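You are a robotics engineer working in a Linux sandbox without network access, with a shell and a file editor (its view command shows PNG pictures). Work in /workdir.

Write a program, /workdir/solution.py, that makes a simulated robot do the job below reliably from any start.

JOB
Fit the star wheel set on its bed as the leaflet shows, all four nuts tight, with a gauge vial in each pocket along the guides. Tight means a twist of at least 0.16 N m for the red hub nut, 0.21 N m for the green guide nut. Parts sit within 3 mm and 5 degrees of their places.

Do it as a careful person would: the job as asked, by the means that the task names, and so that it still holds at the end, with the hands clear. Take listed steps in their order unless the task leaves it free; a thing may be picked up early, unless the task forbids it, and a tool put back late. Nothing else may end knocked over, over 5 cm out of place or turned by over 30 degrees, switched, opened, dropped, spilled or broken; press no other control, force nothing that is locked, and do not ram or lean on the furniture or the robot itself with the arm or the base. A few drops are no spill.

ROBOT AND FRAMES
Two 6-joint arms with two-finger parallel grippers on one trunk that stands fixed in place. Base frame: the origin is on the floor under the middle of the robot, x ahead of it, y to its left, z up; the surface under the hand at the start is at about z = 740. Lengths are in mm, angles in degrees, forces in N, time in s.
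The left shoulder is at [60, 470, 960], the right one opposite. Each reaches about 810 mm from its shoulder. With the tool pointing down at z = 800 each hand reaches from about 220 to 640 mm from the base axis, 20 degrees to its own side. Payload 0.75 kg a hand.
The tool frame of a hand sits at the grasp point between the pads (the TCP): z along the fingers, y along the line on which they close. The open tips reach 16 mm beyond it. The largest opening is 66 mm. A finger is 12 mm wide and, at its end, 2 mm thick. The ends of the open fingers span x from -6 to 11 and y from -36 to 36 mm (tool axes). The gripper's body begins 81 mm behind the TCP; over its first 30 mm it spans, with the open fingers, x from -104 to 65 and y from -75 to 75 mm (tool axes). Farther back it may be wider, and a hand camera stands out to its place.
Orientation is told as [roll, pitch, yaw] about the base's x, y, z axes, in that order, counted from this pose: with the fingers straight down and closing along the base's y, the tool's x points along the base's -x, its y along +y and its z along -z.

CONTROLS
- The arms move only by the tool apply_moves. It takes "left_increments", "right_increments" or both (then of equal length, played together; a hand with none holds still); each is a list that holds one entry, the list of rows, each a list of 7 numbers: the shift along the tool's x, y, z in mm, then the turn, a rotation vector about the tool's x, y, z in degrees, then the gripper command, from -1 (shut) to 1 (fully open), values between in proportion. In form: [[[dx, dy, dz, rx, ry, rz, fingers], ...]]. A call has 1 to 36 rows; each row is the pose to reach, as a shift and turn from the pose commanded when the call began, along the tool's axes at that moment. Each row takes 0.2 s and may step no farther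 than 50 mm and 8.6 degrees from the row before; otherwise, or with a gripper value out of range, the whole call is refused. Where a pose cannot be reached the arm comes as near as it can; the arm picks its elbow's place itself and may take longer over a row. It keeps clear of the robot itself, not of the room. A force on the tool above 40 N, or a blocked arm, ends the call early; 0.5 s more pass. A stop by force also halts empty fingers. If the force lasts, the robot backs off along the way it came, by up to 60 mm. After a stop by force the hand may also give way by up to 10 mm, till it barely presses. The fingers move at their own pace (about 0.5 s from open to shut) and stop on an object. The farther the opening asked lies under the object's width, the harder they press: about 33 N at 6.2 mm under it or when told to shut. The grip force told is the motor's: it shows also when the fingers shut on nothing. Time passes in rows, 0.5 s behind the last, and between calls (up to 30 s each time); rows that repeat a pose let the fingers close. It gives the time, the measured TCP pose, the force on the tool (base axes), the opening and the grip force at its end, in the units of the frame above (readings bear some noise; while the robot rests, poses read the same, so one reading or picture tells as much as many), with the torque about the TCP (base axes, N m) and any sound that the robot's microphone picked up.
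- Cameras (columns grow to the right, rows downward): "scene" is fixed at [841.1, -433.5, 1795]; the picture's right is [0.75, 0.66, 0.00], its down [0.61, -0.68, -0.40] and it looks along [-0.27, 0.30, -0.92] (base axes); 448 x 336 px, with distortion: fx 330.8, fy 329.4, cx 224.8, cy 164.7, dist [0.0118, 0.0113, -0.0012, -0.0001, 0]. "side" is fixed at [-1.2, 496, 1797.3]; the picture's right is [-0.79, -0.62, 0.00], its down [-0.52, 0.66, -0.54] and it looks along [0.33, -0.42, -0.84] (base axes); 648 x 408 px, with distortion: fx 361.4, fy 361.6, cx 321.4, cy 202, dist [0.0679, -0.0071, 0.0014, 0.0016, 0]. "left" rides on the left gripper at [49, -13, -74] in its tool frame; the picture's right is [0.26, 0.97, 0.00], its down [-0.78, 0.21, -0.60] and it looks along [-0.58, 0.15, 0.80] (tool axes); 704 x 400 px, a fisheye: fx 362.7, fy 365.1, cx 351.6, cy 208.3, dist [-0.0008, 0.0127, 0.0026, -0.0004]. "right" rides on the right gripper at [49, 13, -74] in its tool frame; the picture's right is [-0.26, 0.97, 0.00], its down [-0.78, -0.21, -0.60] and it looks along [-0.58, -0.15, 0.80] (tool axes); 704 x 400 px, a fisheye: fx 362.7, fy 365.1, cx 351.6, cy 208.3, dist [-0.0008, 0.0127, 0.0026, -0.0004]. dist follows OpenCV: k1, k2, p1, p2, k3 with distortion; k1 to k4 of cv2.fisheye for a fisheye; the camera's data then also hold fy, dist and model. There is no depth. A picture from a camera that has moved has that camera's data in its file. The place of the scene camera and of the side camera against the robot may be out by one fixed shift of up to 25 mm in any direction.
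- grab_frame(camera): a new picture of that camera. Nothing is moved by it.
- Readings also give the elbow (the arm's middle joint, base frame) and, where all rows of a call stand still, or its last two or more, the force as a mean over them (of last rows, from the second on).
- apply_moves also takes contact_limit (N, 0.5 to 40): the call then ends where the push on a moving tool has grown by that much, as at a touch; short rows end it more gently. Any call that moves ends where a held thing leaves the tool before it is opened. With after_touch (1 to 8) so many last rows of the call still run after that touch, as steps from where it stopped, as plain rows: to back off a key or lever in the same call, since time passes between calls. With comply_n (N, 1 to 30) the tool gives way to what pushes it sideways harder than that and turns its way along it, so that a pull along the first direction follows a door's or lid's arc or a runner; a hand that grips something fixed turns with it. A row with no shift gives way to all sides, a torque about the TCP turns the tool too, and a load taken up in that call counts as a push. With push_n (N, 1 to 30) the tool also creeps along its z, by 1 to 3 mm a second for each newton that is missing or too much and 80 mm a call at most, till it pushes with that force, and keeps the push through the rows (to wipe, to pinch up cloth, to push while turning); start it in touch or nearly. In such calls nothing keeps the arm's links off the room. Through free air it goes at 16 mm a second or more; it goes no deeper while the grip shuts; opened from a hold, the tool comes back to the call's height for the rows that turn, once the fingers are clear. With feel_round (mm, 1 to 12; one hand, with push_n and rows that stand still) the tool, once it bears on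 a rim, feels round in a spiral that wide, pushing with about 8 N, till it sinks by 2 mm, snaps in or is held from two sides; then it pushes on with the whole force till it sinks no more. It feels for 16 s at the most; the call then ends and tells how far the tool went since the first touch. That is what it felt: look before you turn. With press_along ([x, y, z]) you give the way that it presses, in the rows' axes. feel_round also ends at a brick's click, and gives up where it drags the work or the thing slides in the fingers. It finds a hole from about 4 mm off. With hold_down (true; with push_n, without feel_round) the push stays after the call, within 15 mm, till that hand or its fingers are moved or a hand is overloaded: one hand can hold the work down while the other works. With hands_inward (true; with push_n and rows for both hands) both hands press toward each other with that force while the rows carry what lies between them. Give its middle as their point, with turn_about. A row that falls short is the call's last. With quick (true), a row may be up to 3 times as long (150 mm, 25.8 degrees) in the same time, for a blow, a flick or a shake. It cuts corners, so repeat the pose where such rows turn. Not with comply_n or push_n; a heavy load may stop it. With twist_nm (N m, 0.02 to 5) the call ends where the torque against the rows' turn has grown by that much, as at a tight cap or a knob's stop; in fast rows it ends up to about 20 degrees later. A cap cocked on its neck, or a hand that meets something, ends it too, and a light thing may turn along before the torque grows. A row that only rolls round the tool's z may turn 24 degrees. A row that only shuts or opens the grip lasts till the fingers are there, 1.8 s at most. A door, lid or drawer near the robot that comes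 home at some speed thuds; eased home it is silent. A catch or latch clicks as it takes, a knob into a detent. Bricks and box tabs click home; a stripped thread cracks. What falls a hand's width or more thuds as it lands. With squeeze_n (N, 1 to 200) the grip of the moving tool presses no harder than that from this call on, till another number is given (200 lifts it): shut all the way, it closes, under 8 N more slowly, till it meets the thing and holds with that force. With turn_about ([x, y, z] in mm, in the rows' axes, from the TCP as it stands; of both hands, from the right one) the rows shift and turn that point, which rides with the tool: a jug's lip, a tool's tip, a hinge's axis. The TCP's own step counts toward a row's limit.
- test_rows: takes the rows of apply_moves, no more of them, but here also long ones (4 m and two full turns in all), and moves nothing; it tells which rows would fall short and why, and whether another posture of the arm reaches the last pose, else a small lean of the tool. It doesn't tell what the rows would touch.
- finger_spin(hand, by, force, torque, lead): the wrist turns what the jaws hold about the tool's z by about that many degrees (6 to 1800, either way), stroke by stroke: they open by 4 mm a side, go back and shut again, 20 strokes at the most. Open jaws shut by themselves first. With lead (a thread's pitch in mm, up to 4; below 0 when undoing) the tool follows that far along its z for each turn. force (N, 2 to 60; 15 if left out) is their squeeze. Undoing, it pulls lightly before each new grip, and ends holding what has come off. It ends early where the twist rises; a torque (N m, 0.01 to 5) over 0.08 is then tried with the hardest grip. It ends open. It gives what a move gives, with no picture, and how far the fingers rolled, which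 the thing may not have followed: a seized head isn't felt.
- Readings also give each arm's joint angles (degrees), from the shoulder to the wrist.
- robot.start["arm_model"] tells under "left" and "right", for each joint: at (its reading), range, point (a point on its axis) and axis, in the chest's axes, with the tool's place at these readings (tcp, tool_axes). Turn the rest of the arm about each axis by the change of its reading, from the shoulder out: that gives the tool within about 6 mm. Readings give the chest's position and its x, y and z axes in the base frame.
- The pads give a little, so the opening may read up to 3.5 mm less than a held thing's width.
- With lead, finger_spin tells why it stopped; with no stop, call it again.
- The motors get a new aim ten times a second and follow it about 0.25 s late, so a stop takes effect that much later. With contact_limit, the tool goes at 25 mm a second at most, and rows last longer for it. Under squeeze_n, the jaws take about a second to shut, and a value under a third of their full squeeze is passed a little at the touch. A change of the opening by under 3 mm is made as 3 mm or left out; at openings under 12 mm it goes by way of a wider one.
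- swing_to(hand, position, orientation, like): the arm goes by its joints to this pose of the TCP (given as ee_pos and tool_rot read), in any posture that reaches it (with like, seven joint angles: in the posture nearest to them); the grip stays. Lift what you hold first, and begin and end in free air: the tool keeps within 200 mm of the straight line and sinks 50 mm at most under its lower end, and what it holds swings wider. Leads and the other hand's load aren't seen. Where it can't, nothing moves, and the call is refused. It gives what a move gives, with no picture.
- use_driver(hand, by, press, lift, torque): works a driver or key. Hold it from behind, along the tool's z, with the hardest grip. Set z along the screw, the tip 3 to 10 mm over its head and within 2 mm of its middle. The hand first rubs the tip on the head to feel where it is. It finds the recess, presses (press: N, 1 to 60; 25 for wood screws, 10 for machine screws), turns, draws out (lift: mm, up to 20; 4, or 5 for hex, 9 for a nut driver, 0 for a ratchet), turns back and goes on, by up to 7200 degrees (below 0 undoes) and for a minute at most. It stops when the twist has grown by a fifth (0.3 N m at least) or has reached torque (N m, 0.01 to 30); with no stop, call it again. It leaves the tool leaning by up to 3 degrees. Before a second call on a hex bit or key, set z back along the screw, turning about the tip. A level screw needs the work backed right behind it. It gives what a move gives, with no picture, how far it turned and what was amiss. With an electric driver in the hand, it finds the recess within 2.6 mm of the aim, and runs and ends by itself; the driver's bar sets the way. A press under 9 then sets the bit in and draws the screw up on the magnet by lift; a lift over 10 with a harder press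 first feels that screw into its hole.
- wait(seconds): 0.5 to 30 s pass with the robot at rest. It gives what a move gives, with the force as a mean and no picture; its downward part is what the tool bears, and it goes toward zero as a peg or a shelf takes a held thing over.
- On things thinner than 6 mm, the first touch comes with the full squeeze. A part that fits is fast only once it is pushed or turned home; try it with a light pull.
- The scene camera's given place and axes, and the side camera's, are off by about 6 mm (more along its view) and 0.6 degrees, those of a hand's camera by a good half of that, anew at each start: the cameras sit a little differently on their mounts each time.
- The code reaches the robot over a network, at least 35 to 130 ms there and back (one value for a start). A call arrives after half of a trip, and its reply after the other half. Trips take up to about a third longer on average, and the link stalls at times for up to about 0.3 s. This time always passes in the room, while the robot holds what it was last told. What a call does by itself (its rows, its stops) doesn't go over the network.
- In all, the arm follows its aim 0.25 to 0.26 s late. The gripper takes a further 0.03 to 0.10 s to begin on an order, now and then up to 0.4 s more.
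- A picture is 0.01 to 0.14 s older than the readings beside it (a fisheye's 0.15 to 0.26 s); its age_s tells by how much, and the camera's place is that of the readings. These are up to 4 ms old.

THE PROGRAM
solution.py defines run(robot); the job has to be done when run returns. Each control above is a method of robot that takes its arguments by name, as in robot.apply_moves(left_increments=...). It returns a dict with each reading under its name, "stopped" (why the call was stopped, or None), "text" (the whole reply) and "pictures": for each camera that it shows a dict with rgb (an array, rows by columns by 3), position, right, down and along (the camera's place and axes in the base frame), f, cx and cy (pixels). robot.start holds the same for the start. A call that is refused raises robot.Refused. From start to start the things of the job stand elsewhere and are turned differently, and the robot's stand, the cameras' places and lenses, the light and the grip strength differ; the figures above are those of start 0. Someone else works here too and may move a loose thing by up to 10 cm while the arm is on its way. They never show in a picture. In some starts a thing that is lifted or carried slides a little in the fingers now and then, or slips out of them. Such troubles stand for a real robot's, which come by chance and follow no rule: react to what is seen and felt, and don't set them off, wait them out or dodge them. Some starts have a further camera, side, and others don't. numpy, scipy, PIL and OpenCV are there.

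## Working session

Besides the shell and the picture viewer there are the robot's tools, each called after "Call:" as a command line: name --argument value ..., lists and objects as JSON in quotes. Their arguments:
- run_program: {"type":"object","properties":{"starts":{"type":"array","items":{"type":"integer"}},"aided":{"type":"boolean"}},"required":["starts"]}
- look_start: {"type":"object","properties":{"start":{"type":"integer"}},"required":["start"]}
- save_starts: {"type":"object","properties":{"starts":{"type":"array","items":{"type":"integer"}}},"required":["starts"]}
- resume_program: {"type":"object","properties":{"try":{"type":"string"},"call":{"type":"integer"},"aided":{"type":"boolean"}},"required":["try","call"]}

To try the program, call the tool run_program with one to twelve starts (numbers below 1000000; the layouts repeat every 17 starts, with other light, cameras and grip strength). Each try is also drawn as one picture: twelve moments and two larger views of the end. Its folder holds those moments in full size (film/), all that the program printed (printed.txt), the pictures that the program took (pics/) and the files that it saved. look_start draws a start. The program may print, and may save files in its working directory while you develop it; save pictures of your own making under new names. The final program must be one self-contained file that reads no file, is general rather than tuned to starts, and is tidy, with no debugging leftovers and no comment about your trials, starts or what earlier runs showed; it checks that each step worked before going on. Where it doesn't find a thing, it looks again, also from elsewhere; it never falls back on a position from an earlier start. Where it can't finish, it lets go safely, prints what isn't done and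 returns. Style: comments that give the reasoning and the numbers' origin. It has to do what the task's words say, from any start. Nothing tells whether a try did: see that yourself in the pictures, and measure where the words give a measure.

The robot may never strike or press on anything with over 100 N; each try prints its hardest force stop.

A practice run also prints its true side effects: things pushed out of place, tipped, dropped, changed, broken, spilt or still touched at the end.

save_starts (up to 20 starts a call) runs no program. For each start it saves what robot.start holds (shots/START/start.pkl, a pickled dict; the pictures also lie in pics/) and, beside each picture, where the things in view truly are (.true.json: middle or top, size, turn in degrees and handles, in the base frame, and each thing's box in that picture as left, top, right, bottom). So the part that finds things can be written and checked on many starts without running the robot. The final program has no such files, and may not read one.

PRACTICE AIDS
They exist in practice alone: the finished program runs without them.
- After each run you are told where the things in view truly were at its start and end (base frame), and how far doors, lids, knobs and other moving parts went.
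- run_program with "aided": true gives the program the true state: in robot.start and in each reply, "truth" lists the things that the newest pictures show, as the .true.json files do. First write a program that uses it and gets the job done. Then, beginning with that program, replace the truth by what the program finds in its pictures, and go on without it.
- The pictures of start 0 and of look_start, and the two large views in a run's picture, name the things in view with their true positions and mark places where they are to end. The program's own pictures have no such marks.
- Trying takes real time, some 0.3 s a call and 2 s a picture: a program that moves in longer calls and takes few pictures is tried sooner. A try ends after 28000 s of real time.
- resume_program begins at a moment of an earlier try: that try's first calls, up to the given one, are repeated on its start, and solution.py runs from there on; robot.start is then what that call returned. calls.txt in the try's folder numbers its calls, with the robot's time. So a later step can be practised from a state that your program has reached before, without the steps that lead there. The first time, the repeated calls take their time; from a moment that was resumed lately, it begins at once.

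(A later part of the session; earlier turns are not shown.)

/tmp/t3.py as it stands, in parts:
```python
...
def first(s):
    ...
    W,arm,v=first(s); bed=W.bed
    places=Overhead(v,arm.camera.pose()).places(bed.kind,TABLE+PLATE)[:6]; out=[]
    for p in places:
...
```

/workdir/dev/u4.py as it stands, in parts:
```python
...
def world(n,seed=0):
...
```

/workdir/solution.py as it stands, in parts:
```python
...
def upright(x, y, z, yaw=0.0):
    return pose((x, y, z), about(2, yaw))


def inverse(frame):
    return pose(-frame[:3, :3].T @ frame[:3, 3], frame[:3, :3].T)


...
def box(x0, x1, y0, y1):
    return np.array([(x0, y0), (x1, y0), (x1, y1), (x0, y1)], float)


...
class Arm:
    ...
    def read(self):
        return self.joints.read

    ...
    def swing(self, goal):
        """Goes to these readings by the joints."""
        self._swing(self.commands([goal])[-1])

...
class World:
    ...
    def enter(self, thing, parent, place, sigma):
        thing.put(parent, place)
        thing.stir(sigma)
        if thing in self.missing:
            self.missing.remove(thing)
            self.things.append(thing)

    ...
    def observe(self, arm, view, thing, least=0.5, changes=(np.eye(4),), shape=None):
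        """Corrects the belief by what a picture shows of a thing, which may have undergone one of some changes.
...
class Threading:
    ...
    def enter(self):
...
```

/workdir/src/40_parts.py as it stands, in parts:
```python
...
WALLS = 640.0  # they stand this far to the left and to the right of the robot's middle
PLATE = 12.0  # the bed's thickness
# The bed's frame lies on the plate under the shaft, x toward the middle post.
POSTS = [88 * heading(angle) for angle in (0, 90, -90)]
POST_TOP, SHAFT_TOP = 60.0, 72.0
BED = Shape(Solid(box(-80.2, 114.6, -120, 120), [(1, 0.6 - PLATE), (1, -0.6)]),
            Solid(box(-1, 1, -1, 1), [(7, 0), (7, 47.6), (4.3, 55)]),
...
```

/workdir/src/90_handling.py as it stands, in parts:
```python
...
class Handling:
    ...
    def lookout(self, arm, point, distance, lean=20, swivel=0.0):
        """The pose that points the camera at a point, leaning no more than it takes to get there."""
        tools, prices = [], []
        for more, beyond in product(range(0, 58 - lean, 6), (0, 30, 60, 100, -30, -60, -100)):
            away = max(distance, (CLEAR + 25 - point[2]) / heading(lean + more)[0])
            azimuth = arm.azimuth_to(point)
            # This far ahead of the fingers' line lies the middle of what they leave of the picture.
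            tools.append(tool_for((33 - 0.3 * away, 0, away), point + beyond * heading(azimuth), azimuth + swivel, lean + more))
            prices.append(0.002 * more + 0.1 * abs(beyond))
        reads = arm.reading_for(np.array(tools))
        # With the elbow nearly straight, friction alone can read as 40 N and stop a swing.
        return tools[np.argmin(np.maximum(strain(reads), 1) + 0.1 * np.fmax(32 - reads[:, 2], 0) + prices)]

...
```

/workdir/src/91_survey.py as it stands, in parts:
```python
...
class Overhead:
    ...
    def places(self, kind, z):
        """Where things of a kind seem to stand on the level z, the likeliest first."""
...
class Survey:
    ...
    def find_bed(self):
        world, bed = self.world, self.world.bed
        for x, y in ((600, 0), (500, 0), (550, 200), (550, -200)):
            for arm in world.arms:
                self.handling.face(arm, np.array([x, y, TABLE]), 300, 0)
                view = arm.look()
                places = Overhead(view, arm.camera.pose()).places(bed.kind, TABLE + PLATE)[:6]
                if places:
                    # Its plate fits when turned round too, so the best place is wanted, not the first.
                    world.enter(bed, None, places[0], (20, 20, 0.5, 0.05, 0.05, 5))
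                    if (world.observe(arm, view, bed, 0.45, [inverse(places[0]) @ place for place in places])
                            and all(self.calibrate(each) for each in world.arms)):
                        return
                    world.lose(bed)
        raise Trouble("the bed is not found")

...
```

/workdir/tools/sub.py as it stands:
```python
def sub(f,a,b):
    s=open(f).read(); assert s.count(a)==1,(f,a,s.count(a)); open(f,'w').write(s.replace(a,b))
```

```bash
cd /workdir && cat src/92_threading.py src/94_tightening.py
```

```text
SEATED = np.array([0.4, 0.4, 0.4, 0.3, 0.3, 2.0])  # the holes have half a millimetre of play


class Threading:
    """Lowers a held part on to its seat, and lets go of it.

    The holes have a millimetre of play and the arm is no better than that, so the part is
    pressed down lightly and rubbed about until it sinks.
    """

    # From, to (in mm outward from the shoulder) and half the width of each search.
    SEARCHES = ((-1.8, 3, 1.8), (-3.5, 4, 2.2), (-5, 5, 3), (-5, 5, 3))

    def __init__(self, handling, route, seat):
        self.handling, self.seat, self.part = handling, seat, route.part
        self.arm, _, self.way = route.goal.best(route.hold)
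        self.release = self.way[2, 3]
        self.holes = POSTS if seat.kind.name == "guide" else [0 * Z]
        self.taken = self.hold = self.part.local  # how the part sat in the fingers at first, and as steered by
        self.witnesses = []

    def place(self):
        return self.handling.world.bed.pose() @ self.seat.place

    def goal(self, height, out=0.0, aside=0.0, twist=0.0):
        """The tool's pose for the part at this height over its seat, and this much beside it."""
        place = self.place() @ upright(0, 0, height - self.release, twist) @ self.way
        return shifted(place @ inverse(self.hold), about(2, self.arm.azimuth_to(place[:3, 3])) @ (out, aside, 0))

    def height(self, hold=None):
        """Of the part's highest hole over its seat."""
        part = self.part.pose() if hold is None else self.arm.tool.pose() @ hold
        return moved(inverse(self.place()) @ part, self.holes)[:, 2].max()

    def look(self, give):
        """A push bends the arm and shifts the part in the fingers by about give mm."""
        self.arm.tool.doubt(give * np.array([1, 0.5, 0.5, 0.1, 0.2, 0.1]))
        seen = self.handling.see_held(self.arm, give, self.handling.world.stack(), self.witnesses)
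        if seen is False or tilt_of(inverse(self.taken) @ self.part.local) > 20:
            raise Trouble(f"{self.seat.name} has shifted in the fingers")
        # A guide that bears on a post's top tips; steering it level would only tip it further.
        if len(self.holes) == 1 or not -5.5 < self.height() - self.seat.entry < 2:
            self.hold = self.part.local

    def weave(self, height, out, width):
        """Rubs the part to both sides and 0.8 mm outward, the arm aiming at this height.

        The wrist gives way outward under the push, and the shoulder moves smoothly only while
        it keeps its direction: so the search runs that way.  A guide's holes want a twist too.
        """
        path = [self.arm.read]
        for k in range(1, 7):
            at = out + 0.8 * k / 6
            twist = 0.6 * width * heading(170 * at)[1] if len(self.holes) > 1 else 0
            path.append(self.arm.solve(self.goal(height, at, width * heading(60 * k)[1], twist), path[-1]))
            path[-1][1] = max(path[-1][1], path[-2][1])
        self.arm.follow(path[1:], fine=True)

    def has_sunk(self, out):
        """Lying on a stud's top, a part reads up to 3 mm too low, or more if it tips in the fingers."""
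        entry = self.seat.entry
        if self.height(self.hold) > entry - 3.5:
            return False
        self.look(0.7)
        if entry - 5.5 < self.height() < entry - 2:
            self.arm.glide(self.goal(entry - 9, min(out, 0)), step=2, fine=True)
            self.look(0.7)
        return self.height() <= entry - 5.5

    def enter(self):
        arm, entry = self.arm, self.seat.entry
        for first, last, width in self.SEARCHES:
            arm.glide(self.goal(entry + 10, first))
            self.look(0.3)
            # 5 mm too low, the arm presses with about 6 N.
            arm.glide(self.goal(entry + 2, first), self.goal(entry - 5, first), step=2, fine=True)
            for out in np.arange(first, last, 0.8):
                if self.has_sunk(out):
                    return
                self.weave(entry - 5, out, width)
            if self.has_sunk(last):
                return
            arm.glide(shifted(arm.tool.pose(), 14 * Z), step=4)
            self.look(0.7)
        raise Trouble(f"{self.seat.name} does not go on")

    def lower(self):
        """Now the stud guides the part.  Friction would wedge it if it bore outward on the stud."""
        for _ in range(7):
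            start = self.height()
            if start < self.release + 3:
                return
            aim = max(self.release - 1.5, start - 18)
            self.arm.glide(self.goal(aim, -0.7), step=3, fine=True)
            self.look(0.4)
            if self.height() > aim + 4.5:
                for out in (-2.4, -1.6, -0.8, 0):
                    self.weave(self.height() - 5, out, 1.5)
                self.look(0.7)

    def run(self):
        handling, arm, part = self.handling, self.arm, self.part
        handling.go_over(arm, self.goal(self.release), self.place() @ self.way)
        self.look(1.0)
        # Leaning far, a hand's camera sees a small part edge on, and can't tell how far out it is.
        if part.kind.name in ("spacer", "green nut") and tilt_of(self.goal(0)) < 135:
            tools = [between(self.goal(self.release), arm.tool.pose(), share) for share in np.linspace(0, 1, 5)]
            self.witnesses = [other for other in handling.world.arms if other is not arm and not other.held
                              and handling.watch(other, moved(self.place(), self.seat.entry * Z), arm, tools)]
        self.enter()
        self.lower()
        if self.height() > self.seat.entry - 2:
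            raise Trouble(f"{self.seat.name} has come off again")
        yaw = yaw_of(inverse(self.place()) @ part.pose())
        if part.kind.name in ("guide", "wheel"):
            yaw -= wrap(yaw, part.kind.period)
        handling.let_go(arm, handling.world.bed, self.place() @ upright(0, 0, 0, yaw), SEATED)


class Tightening:
    """Runs a nut down by drawing a finger back along its side, then grips it and swivels the hand.

    No wrist gets over the bed to spin a nut; at the middle post the fingertips just reach its axis.
    A stance is how far beyond that axis the fingertips go, and the hand's lean there.
    """

    GAP = 5.0  # between the nut and each finger as they pass it
    HEIGHT = 19.5  # of the fingertips on the nut, whose lobes stand from 10 to 23 mm
    RUN = 7.5  # a nut goes down by six turns of 1.25 mm
    WAIST = 2700.0  # N mm for each degree that the waist is held back, by the force readings
    TIPS = np.array([FINGER[-1, 1], 0, FINGER[-1, 0]])  # between the leaning fingers' foremost corners

    def __init__(self, handling, nut, seat):
        self.handling, self.world, self.nut = handling, handling.world, nut
        self.radius, self.bottom = nut.kind.radius, seat.place[2, 3] - self.RUN
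        self.back = -self.radius - 3.5
        self.arm = self.world.nearest_arm(nut.pose()[:3, 3])
        self.azimuth = self.arm.azimuth_to(nut.pose()[:3, 3])
        self.stance = None

    def height(self):
        """How far the nut has yet to go down."""
        return self.nut.local[2, 3] - self.bottom

    def tool(self, out, up=0.0, aside=0.0, stance=None):
        """The pose with the fingertips so far beyond the nut's axis.

        Drawn back, the hand stands steeper, which lifts its camera over the next post.
        """
        far, lean = stance or self.stance
        spot = self.nut.pose()[:3, 3] + about(2, self.azimuth) @ (out, aside, self.HEIGHT + up)
        return tool_for(self.TIPS, spot, self.azimuth, np.interp(out, (self.back, far), (lean - 7, lean)))

    def offset(self):
        """Of the fingertips from where they belong on the nut's axis: ahead, to the left and up."""
        tool = self.arm.tool.pose()
        return about(2, -azimuth_of(tool)) @ (moved(tool, self.TIPS) - self.nut.pose()[:3, 3] - self.HEIGHT * Z)

    def take_stance(self, opening, price, asides):
        """Chooses the stance by price(reach, readings) and by the room, and goes behind the nut."""
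        arm, down = self.arm, -max(self.height(), 0)
        clutter, cloud = self.world.clutter(self.nut), hand_cloud(arm, opening)
        stances = [(far, lean) for far in range(-11, 13) for lean in range(36, 68)]
        costs = [price(stance[0], arm.reading_for(np.array([self.tool(out, down, 0, stance) for out in (stance[0], self.back)])))
                 for stance in stances]
        self.stance, least = None, np.inf
        for cost, stance in sorted(zip(costs, stances)):
            if cost < least:
                spots = [(stance[0], 0), (stance[0], 6)] + [(self.back, aside) for aside in asides]
                cost += clutter.crowding(cloud, [self.tool(out, down, aside, stance) for out, aside in spots])
                if cost < least:
                    self.stance, least = stance, cost
        if not self.stance:
            raise Trouble(f"no hand gets at the {self.nut.kind.name}")
        if length(self.offset()) > 80:
            self.handling.clear_for(arm)
            self.handling.travel(arm, self.lookout())
        arm.set_grip(opening)

    def lookout(self):
        """From lower down, the lobes don't show how the nut is turned."""
        return self.tool(self.back - 22, 42)

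    def look(self, tool):
        """Looks at the nut from this pose, and gives its yaw."""
        for _ in range(3):
            self.arm.glide(tool, step=8)
            view = self.arm.look()
            for thing in self.world.stack():
                if thing is not self.nut:
                    self.world.observe(self.arm, view, thing)
            if self.world.observe_turned(self.arm, view, self.nut, 0.45):
                return yaw_of(self.nut.local)
            self.nut.doubt((0.2, 0.2, 1, 0.2, 0.2, 0))
            tool = shifted(tool, 6 * Z)
        self.nut.seat = None
        raise Trouble(f"the {self.nut.kind.name} is not seen on its stud")

    def rub(self, force, dip=0.0):
        """Three strokes; each turns the nut by one of its six faces.

        The waist is soft: aimed beyond the nut, it presses the right finger on with a steady force.
        """
        arm, lever = self.arm, length((self.nut.pose() - self.arm.shoulder)[:2, 3])
        bias = np.eye(6)[0] * (force * lever / self.WAIST + math.degrees(self.GAP / lever))
        out = arm.path(self.tool(self.stance[0], dip / 2), step=7)
        pull = arm.path(self.tool(self.back, -dip / 2), step=5, start=out[-1])
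        arm.follow([*out, *spaced([out[-1], out[-1] + bias, out[-1] + bias], 0.3 if dip else 1.5),
                    *(pull + bias), *spaced([pull[-1] + bias, pull[-1] + bias, pull[-1]], 1.5)] * 3)

    def run_down(self):
        def price(far, reads):
            # The shoulder may stick 1.5 degrees short of its end.
            return 0.3 * strain(reads + 1.5 * np.eye(6)[1]).sum() - 0.8 * far if reads[:, 4].min() > 8 else np.inf

        self.take_stance(2 * (self.radius + self.GAP), price, (0, 18, 35))
        self.look(self.lookout())
        self.look(self.tool(self.back))
        heights, force = [np.inf, np.inf, self.height()], 3.0
        while len(heights) < 45:
            # Until its thread has caught, a nut is easily flicked off: it is stroked softly and downward.
            self.rub(force, dip=3.0 * (force < 8))
            self.nut.doubt((0, 0, 0.7, 0, 0, 0))
            self.look(self.tool(self.back))
            heights.append(self.height())
            # Six strokes should have been good for 1.25 mm.
            if force < 8:
                force = min(force + 1.7, 8)
            elif heights[-3] - heights[-1] < 0.45:
                if heights[-1] < 1.3:
                    return
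                force = min(force + 1.5, 12.5)
        raise Trouble(f"the {self.nut.kind.name} does not run down")

    def swivel(self, start, by):
        """Readings that swivel the hand about the nut's axis, as far as there is room.

        The shoulder stays, since it moves in jerks; the forearm rolls, up to 66 degrees.
        """
        arm, path = self.arm, [start]
        clutter, (points, margins) = self.world.clutter(self.nut), hand_cloud(arm, arm.opening)
        tool = arm.tool_at(start)
        centre = np.r_[self.nut.pose()[:2, 3], moved(tool, self.TIPS)[2]]
        pivot = moved(inverse(tool), centre) * (1, 0, 1)
        for angle in np.linspace(0, by, 1 + round(2 * abs(by)))[1:]:
            goal = tool_for(pivot, moved(tool, pivot), azimuth_of(tool) + angle, 180 - tilt_of(arm.tool_at(path[-1])))
            read = arm.solve(goal, path[-1], pivot, sideways=0.1, upward=0.2, lean=30, swivel=0.5, shoulder=0.002)
            before, after = ((clutter.distance(moved(arm.tool_at(each), points)) / margins).min() for each in (path[-1], read))
            if abs(read[3]) > 66 or after < min(before, 1.2):
                break
            path.append(np.r_[read[0], start[1], read[2:]])
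        return spaced([start, *path[3:-1:3], path[-1]], (3, 2, 3, 9, 7, 9))

    def embrace(self):
        """Puts the open fingers on both sides of the nut, turned as far back as is of use."""
        arm = self.arm
        # The pads lie flat on the nut when they point 30 degrees off a lobe.  They hold best
        # when they are up to 15 degrees past that, where the nut cannot lag without parting them.
        # But the hand has to turn by some degrees before the pads' give is taken up.
        straight = arm.reading_for(self.tool(self.stance[0]))
        end = azimuth_of(arm.tool_at(self.swivel(straight, -26)[-1])) - self.azimuth
        turn_back = np.clip(wrap(yaw_of(self.nut.pose()) - 40 - self.azimuth, 60) + 4, end + 16, 20)
        goal = arm.tool_at(self.swivel(straight, turn_back)[-1])
        arm.glide(self.tool(self.back), step=8)
        arm.glide(goal, step=5)
        for _ in range(4):
            if abs(self.offset()[2]) < 1.5:
                break
            arm.follow([arm.solve(goal, arm.read, self.TIPS, sideways=1, upward=0.1, lean=0.3, swivel=0.5, shoulder=0.002)], fine=True)

    def twist(self):
        """Gives the angle by which the hand has turned with a sound grip; it is open again after."""
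        arm, opening, turned = self.arm, self.arm.grip, 0.0
        self.embrace()
        ahead, _, up = self.offset()
        # Fingertips more than 3 mm short of the axis are squeezed off the nut.
        if ahead > -3 and abs(up) < 3:
            # With friction of 0.5 this gives 0.4 N m at the least; a deep grip needs no more.
            arm.set_grip(0, squeeze_n=200 if ahead < 4 else 320 / self.radius)
            start = azimuth_of(arm.tool.pose())
            if arm.opening > self.nut.kind.width - 1.2:
                arm.follow(self.swivel(arm.read, -26))
            if arm.opening > self.nut.kind.width - 1.2:
                turned = start - azimuth_of(arm.tool.pose())
            arm.set_grip(opening)
        arm.glide(self.tool(self.back), step=6)
        return turned

    def tighten(self):
        """Twists until the nut no longer follows the hand.

        Over its last 25 degrees a nut takes up to 0.3 N m, and then it stands fast.
        """
        def price(far, reads):
            # The wrist's bend gives the swivel its range.
            return (0.1 * strain(reads).sum() - 0.3 * min(reads[0, 4], 28) - 0.15 * min(far, 8) - 1.2 * min(far, 1)
                    if reads[:, 4].min() > 8 and far <= 9 else np.inf)

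        self.take_stance(2 * self.radius + 5, price, (0,))
        yaw, twists = self.look(self.lookout()), []
        for _ in range(14):
            turned = self.twist()
            self.nut.local = self.nut.local @ upright(0, 0, 0, -turned / 2)
            before, yaw = yaw, self.look(self.lookout())
            twists.append((turned > 3, turned, wrap(before - yaw - turned / 2, 60) + turned / 2))
            # Over the last few twists taken together; a sighting may be off by 2 degrees.
            if any(count >= 2 and by_hand > 17 and by_nut < 3.5 for count, by_hand, by_nut in np.cumsum(twists[::-1], 0)):
                return True
        return False

    def run(self):
        self.run_down()
        if not self.tighten():
            raise Trouble(f"the {self.nut.kind.name} does not get tight")
        self.handling.rise(self.arm)
```

```bash
cd /workdir && cat > /tmp/e.py <<'EOF'
from sub import sub
sub('src/40_parts.py','''PLATE = 12.0  # the bed's thickness
# The bed's frame lies on the plate under the shaft, x toward the middle post.
''','''# The bed's frame lies on the plate under the shaft, x toward the middle post.
PLATE, PLATE_ENDS = 12.0, (-80.2, 114.6)  # its thickness, and from where to where it goes along x
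''')
sub('src/40_parts.py','box(-80.2, 114.6, -120, 120)','box(*PLATE_ENDS, -120, 120)')
sub('src/91_survey.py','''                    # Its plate fits when turned round too, so the best place is wanted, not the first.
                    world.enter(bed, None, places[0], (20, 20, 0.5, 0.05, 0.05, 5))
                    if (world.observe(arm, view, bed, 0.45, [inverse(places[0]) @ place for place in places])
''','''                    # The plate alone fits either way round, with half of the contour; with the posts it is 0.7.
                    places += [place @ upright(sum(PLATE_ENDS), 0, 0, 180) for place in places]
                    world.enter(bed, None, places[0], (20, 20, 0.5, 0.05, 0.05, 5))
                    if (world.observe(arm, view, bed, 0.6, [inverse(places[0]) @ place for place in places])
''')
sub('src/90_handling.py','''        # With the elbow nearly straight, friction alone can read as 40 N and stop a swing.
''','''        # For a mere look, the elbow is kept well bent.
''')
EOF
PYTHONPATH=tools python /tmp/e.py && cat dev/y7.py dev/h.py dev/spy.py tools/build.py; sed -i 's/places=Overhead/places=Overhead/' /tmp/t3.py; python tools/build.py && cp solution.py old/src_only_043.py && wc solution.py
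```

```text
@guarded
def run(robot):
    if 'CK' in globals():
        W,_=restore(robot); J=Job.__new__(Job); J.world=W; J.handling=Handling(W); J.survey=Survey(J.handling); J.get_bearings=lambda:True
        for t in W.things+W.missing: t.share=0.0
        S=seats(); done={t.seat.name:t for t in W.things if t.seat}
        for s in S:
            if s.name in done: done[s.name].seat=s
        J.left=S[globals().get('FROM',len(done)):globals().get('TO',16)]
    else: J=Job(Proxy(robot)); J.left=J.left[:globals().get('TO',16)]
    G['W']=J.world; J.run(); flush()


# ======== development harness ========
import sys,pickle,io,base64,time,traceback,zlib
np.set_printoptions(precision=2,suppress=True,linewidth=220)
OUT=open('out.txt','w',buffering=1)
def say(*a): print(*a,file=OUT)
class Proxy:
    def __init__(s,r,n=0): s.r=r; s.n=n; s.start=r.start; s.Refused=r.Refused; s.last=r.start; s.truth=r.start.get('truth'); s.t=r.start.get('t',0)
    def __getattr__(s,k):
        f=getattr(s.r,k)
        def g(**kw):
            s.n+=1; r=f(**kw); s.last=r; s.truth=r.get('truth',s.truth); s.t=r.get('t',s.t)
            for key in r:
                if 'sound' in key or 'hear' in key: say('  SOUND',s.n,key,r[key])
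            if r.get('stopped'): say('  STOP',s.n,r['stopped'])
            return r
        return g
NAMES={'star wheel':'wheel','curved guide':'guide','gauge vial':'vial','red hub nut':'red nut','green guide nut':'green nut','post spacer':'spacer','shaft collar':'collar'}
def tp(t):
    W=upright(*t['centre'][:2],t['foot_top_z'][0],t['yaw'])
    return W@upright(0,0,0,90)@pose((-42.2,0,0)) if t['name']=='curved guide' else W@upright(0,0,0,30) if 'nut' in t['name'] else W
def truths(robot):
    T=robot.truth or []
    return [t for t in (T['things'] if isinstance(T,dict) else T) if t['name'] in NAMES]
def tnear(W,thing):
    T=[t for t in truths(W.robot) if NAMES[t['name']]==thing.kind.name]
    if not T: return None
    t=min(T,key=lambda t:length(tp(t)[:3,3]-thing.pose()[:3,3])); return (t['centre'],t['foot_top_z'],t['yaw'],t['tilt'])
def snap(W,arm,view,tag,sc=1.5):
    im=cv2.resize(view.rgb[...,::-1],None,fx=sc,fy=sc,interpolation=cv2.INTER_CUBIC).copy(); back=inverse(arm.camera.pose())
    th=[(t.shape,back@t.pose()) for t in W.things]
    for k,(s,f) in enumerate(th):
        p,_=sighted(view,s,f,[t for j,t in enumerate(th) if j!=k and length(t[1][:3,3]-f[:3,3])<200],400)
        if len(p):
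            for u,v in view.pixels(moved(f,p))[::2]: cv2.circle(im,(int(((u+.5)*sc-.5)*16),int(((v+.5)*sc-.5)*16)),10,(255,0,255),-1,cv2.LINE_AA,4)
    cv2.imwrite(f's{W.robot.n:04d}_{tag}.jpg',im[::-1,::-1],[cv2.IMWRITE_JPEG_QUALITY,88])
def _named():
    d={'kind:'+k:v for k,v in KINDS.items()}; d.update({'shape:'+k:v.shape for k,v in KINDS.items()}); return d
def checkpoint(W,name,extra=None):
    W.arms[0].rest(); ids={id(v):k for k,v in _named().items()}; ids[id(W.robot)]='robot'
    class P(pickle.Pickler):
        def persistent_id(s,o): return 'class:'+o.__name__ if isinstance(o,type) and globals().get(o.__name__) is o and o.__module__==World.__module__ else ids.get(id(o))
        def reducer_override(s,o):
            if type(o).__module__==World.__module__ and not isinstance(o,type):
                return (tuple.__new__,(type(o),tuple(o))) if isinstance(o,tuple) else (object.__new__,(type(o),),o.__dict__)
            return NotImplemented
    b=io.BytesIO(); P(b).dump((W,extra)); open(f'ck_{name}_{W.robot.n}.txt','w').write(f"\nCK=({W.robot.n},'{base64.b64encode(zlib.compress(b.getvalue())).decode()}')\n"); say('checkpoint',name,W.robot.n)
def restore(robot):
    P=Proxy(robot,CK[0]); d=_named(); d['robot']=P
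    class U(pickle.Unpickler):
        def persistent_load(s,k): return globals()[k[6:]] if k.startswith('class:') else d[k]
    return U(io.BytesIO(zlib.decompress(base64.b64decode(CK[1])))).load()
def guarded(f):
    def run(robot):
        try: f(robot)
        except Exception: say(traceback.format_exc())
    return run

# ---- logging wrappers
def _wrap(cls,name,before=None,after=None):
    f=getattr(cls,name)
    def g(s,*a,**k):
        if before: before(s,*a,**k)
        r=f(s,*a,**k)
        if after: after(s,r,*a,**k)
        return r
    setattr(cls,name,g)
G={'W':None,'view':None,'log':[],'seat':None}
def desc(st,hold):
    arm,g,way=st.best(hold); T=st.place@way@g
    return f"{arm.side[0]} T{tilt_of(st.place@way):.0f} g{180-tilt_of(g):.0f} ({(st.place@way)[0,3]:.0f},{(st.place@way)[1,3]:.0f}) L{180-tilt_of(T):.0f} a{wrap(azimuth_of(T)-arm.azimuth_to(T[:3,3])):.0f} h{way[2,3]%740:.0f} c{st.costs[hold].min():.1f} q{np.round(arm.reading_for(T)[1:5]).astype(int).tolist()}"
def r1(v): return '['+' '.join('%.1f'%x for x in np.ravel(v))+']'
def flush():
    if G['view']:
        arm,v,n=G['view']; say(f'   look {n}',' | '.join(G['log'])); G['log']=[]; G['view']=None
        G['snap'](arm,v,n)
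        if G.get('view2'): a,v,n=G['view2']; G['view2']=None; _keep(a); G['snap'](a,v,n)
def _snap(arm,view,n,sc=1.25):
    W=G['W']; im=cv2.resize(view.rgb[...,::-1],None,fx=sc,fy=sc,interpolation=cv2.INTER_CUBIC).copy(); back=inverse(G['cam'])
    th=[(s,back@f) for s,f in G['poses']]
    for k,(s,f) in enumerate(th):
        if length(f[:3,3])>330: continue
        p,_=sighted(view,s,f,[t for j,t in enumerate(th) if j!=k and length(t[1][:3,3]-f[:3,3])<200],200)
        if len(p):
            for u,v in view.pixels(moved(f,p))[::2]: cv2.circle(im,(int(((u+.5)*sc-.5)*16),int(((v+.5)*sc-.5)*16)),10,(255,0,255),-1,cv2.LINE_AA,4)
    cv2.imwrite(f's{n:04d}.jpg',im[::-1,::-1],[cv2.IMWRITE_JPEG_QUALITY,85])
G['snap']=_snap
def _keep(arm): G['cam']=arm.camera.pose(); G['poses']=[(t.shape,t.pose()) for t in G['W'].things]
def _looked(s,v): G['view']=(s,v,s.robot.n); _keep(s)
_wrap(Arm,'look',lambda s:G.update(view2=G['view']) if G['view'] and G['view'][0] is not s and not G['log'] else flush(),_looked)
_match=World.match
def match(s,arm,view,thing,shape=None):
    f,*sl=_match(s,arm,view,thing,shape); nm=thing.kind.name.replace(' nut','N') if hasattr(thing,'kind') else 'fingers'
    if f is not None:
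        if shape is None and G.get('fits') is not None:
            back=inverse(arm.camera.pose())
            if G.get('lastview') is not view: G['lastview']=view; pickle.dump(('view',s.robot.n,cv2.imencode('.png',view.rgb)[1],np.packbits(view.blind),view.focal,view.centre,view.dist),G['fits'])
            pickle.dump(('fit',thing.kind.name,thing is arm.held,f.pose,f.support.mean(),[(o.kind.name,back@o.pose()) for o in s.things if o is not thing]),G['fits']); G['fits'].flush()
        d=gap(inverse(inverse(arm.camera.pose())@thing.pose())@f.pose,pose())
        G['log'].append(f'{nm}{"*" if thing is arm.held else "#" if thing.parent not in (None,s.bed) else ""} {f.support.mean():.2f} n{len(f.support)} x{f.state@f.state:.0f}'+(' '+r1(d) if not getattr(thing,'seat',0) or np.abs(d).max()>1 else ''))
    elif not getattr(thing,'seat',0): G['log'].append(nm+' none')
    return (f,*sl)
World.match=match
_wrap(World,'observe',None,lambda s,r,arm,*a,**k:_keep(arm))
def rel(arm):
    W=G['W']; p=arm.held; seat=G['seat']
    if p is None or seat is None: return ''
    T=inverse(W.bed.pose()@seat.place)@p.pose()
    if length(T[:2,3])>30: return ''
    a=azimuth_of(arm.tool.pose())-yaw_of(W.bed.pose()); R=about(2,-a)
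    return f'rel {r1(R@T[:3,3])} tilt {r1((R@T[:3,2])[:2]*57.3)}'+(f' yaw {wrap(yaw_of(T),p.kind.period):.1f}' if p.kind.name in('guide','wheel') else '')
def _played(s,r,*a,**k):
    x=rel(s)
    if x: say(f'     n{s.robot.n}',x,'lag %.2f'%(s.command-s.read)[1],'q1 %.1f'%s.read[1],'f',r1(s.force),'w',s.opening)
_wrap(Arm,'play',lambda *a,**k:flush(),_played)
_wrap(Arm,'_swing',lambda *a,**k:flush())
def _take(s,route): flush(); say(f'TAKE n{s.world.robot.n} t{s.world.robot.t:.0f} {route.part.kind.name} cost {route.cost:.1f} p{route.prices[route.hold]:.1f}',desc(route.origin,route.hold),'->',desc(route.target,route.hold))
def _taken(s,r,route):
    flush(); arm,grasp,way=route.origin.best(route.hold); p=route.part; A=inverse(p.local); B=grasp; R=about(2,-azimuth_of(B))
    say('  hold err',r1(R@(moved(A,PAD)-moved(B,PAD))),r1(R@gap(A,B)[3:]),'w',arm.opening,'truth',tnear(s.world,p))
_wrap(Handling,'take',_take,_taken)
_wrap(Handling,'relay',lambda s,route:say(f'PUT n{s.world.robot.n} t{s.world.robot.t:.0f}',desc(route.target,route.hold)))
def _thread(s,H,route,seat): flush(); G['seat']=seat; say(f'THREAD n{H.world.robot.n} t{H.world.robot.t:.0f} {seat.name} entry {seat.entry:.1f}',desc(route.goal,route.hold))
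def trel(s):
    W=G['W']; t=tnear(W,s.part)
    if not t or s.part.kind.name=='guide': return ''
    hub=np.array([614.4 if W.bed.pose()[0,3]>590 else 564.4,30.2,752]); d=np.array(t[0])-hub-s.seat.place[:3,3]-s.part.kind.height/2*Z
    return 'TRUE '+r1(about(2,-azimuth_of(s.arm.tool.pose()))@d)+' %s'%t[3]
def _threaded(s,r): flush(); G['seat']=None; say('  LET GO')
_wrap(Threading,'__init__',_thread); _wrap(Threading,'run',None,_threaded)
_wrap(Threading,'look',None,lambda s,r,give:(flush(),say('       >',rel(s.arm),'top %.1f'%s.height(),trel(s))))
_call0=Arm._call
def _call(s,c,**k):
    before=s.read.copy()
    try: _call0(s,c,**k)
    finally:
        t=s.robot.last.get('text','')
        if 'out of reach' in t or 'short' in t: say('  SHORT',s.robot.n,[l for l in t.split('\n') if 'reach' in l or 'short' in l])
        if G.get('moves') is not None: pickle.dump((s.robot.n,s.side,before,s.read,s.command,s.held and s.held.kind.name,s.force,s.torque,s.opening,G['seat'] is not None),G['moves']); G['moves'].flush()
Arm._call=_call
G['moves']=open('moves.pkl','wb'); G['fits']=open('fits.pkl','wb')
def tr(W,p):
    t=tnear(W,p); return (t[1][0],t[2]) if t else (0,0)
def w2(T):
    arm=T.arm; a=azimuth_of(arm.tool.pose()); y=tr(T.world,T.nut)[1]
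    return f"{r1(T.offset())} a{wrap(a-T.azimuth):.0f} ph{wrap(y-a,60):.0f} y{y:.0f} w{arm.opening} f{(about(2,-a)@arm.force)[0]:.0f} q{arm.read[1]:.1f},{arm.read[3]:.0f},{arm.read[4]:.0f}"
def _tlook(s,r,tool):
    G['log']=[x for x in G['log'] if 'N ' in x and float(x.split()[1])<.6][-1:]; x=' '.join(G['log']); G['log']=[]
    if s.offset()[2]>30: G['snap'](*G['view'])
    G['view']=None; b=tr(s.world,s.nut); say(f'  L{int(s.offset()[2]>30)} n{s.world.robot.n} t{s.world.robot.t:.0f} {b} h {s.height():.1f} ye {wrap(yaw_of(s.nut.pose())-b[1]-30,60):.0f} {r1(s.offset())} {x}')
_wrap(Tightening,'look',None,_tlook)
_wrap(Tightening,'take_stance',None,lambda s,r,*a:say(f'TIGHT n{s.world.robot.n} {s.nut.kind.name} {s.arm.side} stance',s.stance,r1(s.arm.reading_for(s.tool(s.stance[0]))),tr(s.world,s.nut)))
_wrap(Tightening,'embrace',None,lambda s,r:say('  EMB',w2(s)))
_wrap(Tightening,'run',lambda s:G.update(T=s,y0=tr(s.world,s.nut)[1]),lambda s,r:(G.update(T=None),say(f'  TIGHTENED t{s.world.robot.t:.0f} {s.nut.kind.name} short of stop {wrap(tr(s.world,s.nut)[1]-G["y0"]):.0f}')))
_wrap(Arm,'set_grip',lambda s,o,**k:G.get('T') and s.grip==0 and say('     end',w2(G['T'])),lambda s,r,o,**k:G.get('T') and o==0 and say('     shut',w2(G['T'])))

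@contextmanager
def reported():
    try: yield
    except Trouble as e:
        flush(); G['seat']=None; G['T']=None; say('TROUBLE',G['W'].robot.n,e); print('n%d'%G['W'].robot.n,e)
_wrap(World,'lose',lambda s,t:t.kind.name!='collar' and G['log'].append('LOSE '+t.kind.name) if not G.get('spot') else None)
def _spotted(s,r,arm,view):
    G['spot']=False; new=[t for t in s.world.things if t not in G['had']]
    G['log']=G['log'][:G['nlog']]+[f'NEW {t.kind.name} {r1(t.pose()[:2,3])} {yaw_of(t.pose()):.0f} T{tilt_of(t.pose()):.0f} mid {r1(moved(t.pose(),t.kind.height/2*Z))} {tnear(s.world,t)}' for t in new]; _keep(arm)
_wrap(Survey,'spot',lambda s,a,v:G.update(spot=True,had=list(s.world.things),nlog=len(G['log'])),_spotted)
_wrap(Job,'get_bearings',None,lambda s,r:(flush(),say('BEARINGS t%.0f'%s.world.robot.t,len(s.world.things),r1(s.world.bed.pose()[:3,3]),'%.1f'%yaw_of(s.world.bed.pose()),[r1(a.joints.offsets) for a in s.world.arms]),checkpoint(s.world,'s0')))
_wrap(Job,'inspect',None,lambda s,r,p,seat,h:(flush(),say('  INSPECT',r1(gap(p.local,seat.place)[:5]))))
_wrap(Job,'check_seat',None,lambda s,r,p,seat:(flush(),say('  SEATED t%.0f'%s.world.robot.t,seat.name,tnear(s.world,p)),'nut' in seat.name and checkpoint(s.world,'on%d'%[x.name for x in seats()].index(seat.name))))
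_wrap(Job,'complete',None,lambda s,r,seat:r and checkpoint(s.world,'s%d'%(1+[x.name for x in seats()].index(seat.name))))
_wrap(Job,'review',None,lambda s,r:(flush(),say('REVIEW',[x.name for x in r])))
import sys,glob
# build.py [dev files...]: src/*.py followed by the given files -> solution.py
open('/workdir/solution.py','w').write(''.join(open(f).read() for f in sorted(glob.glob('/workdir/src/[0-9]*.py'))+sys.argv[1:]))
  2233  13888 112935 solution.py
```

```bash
cd /workdir && python tools/build.py dev/h.py dev/spy.py dev/y7.py && python -c "import ast;ast.parse(open('solution.py').read())"
```

```text
(no output)
```

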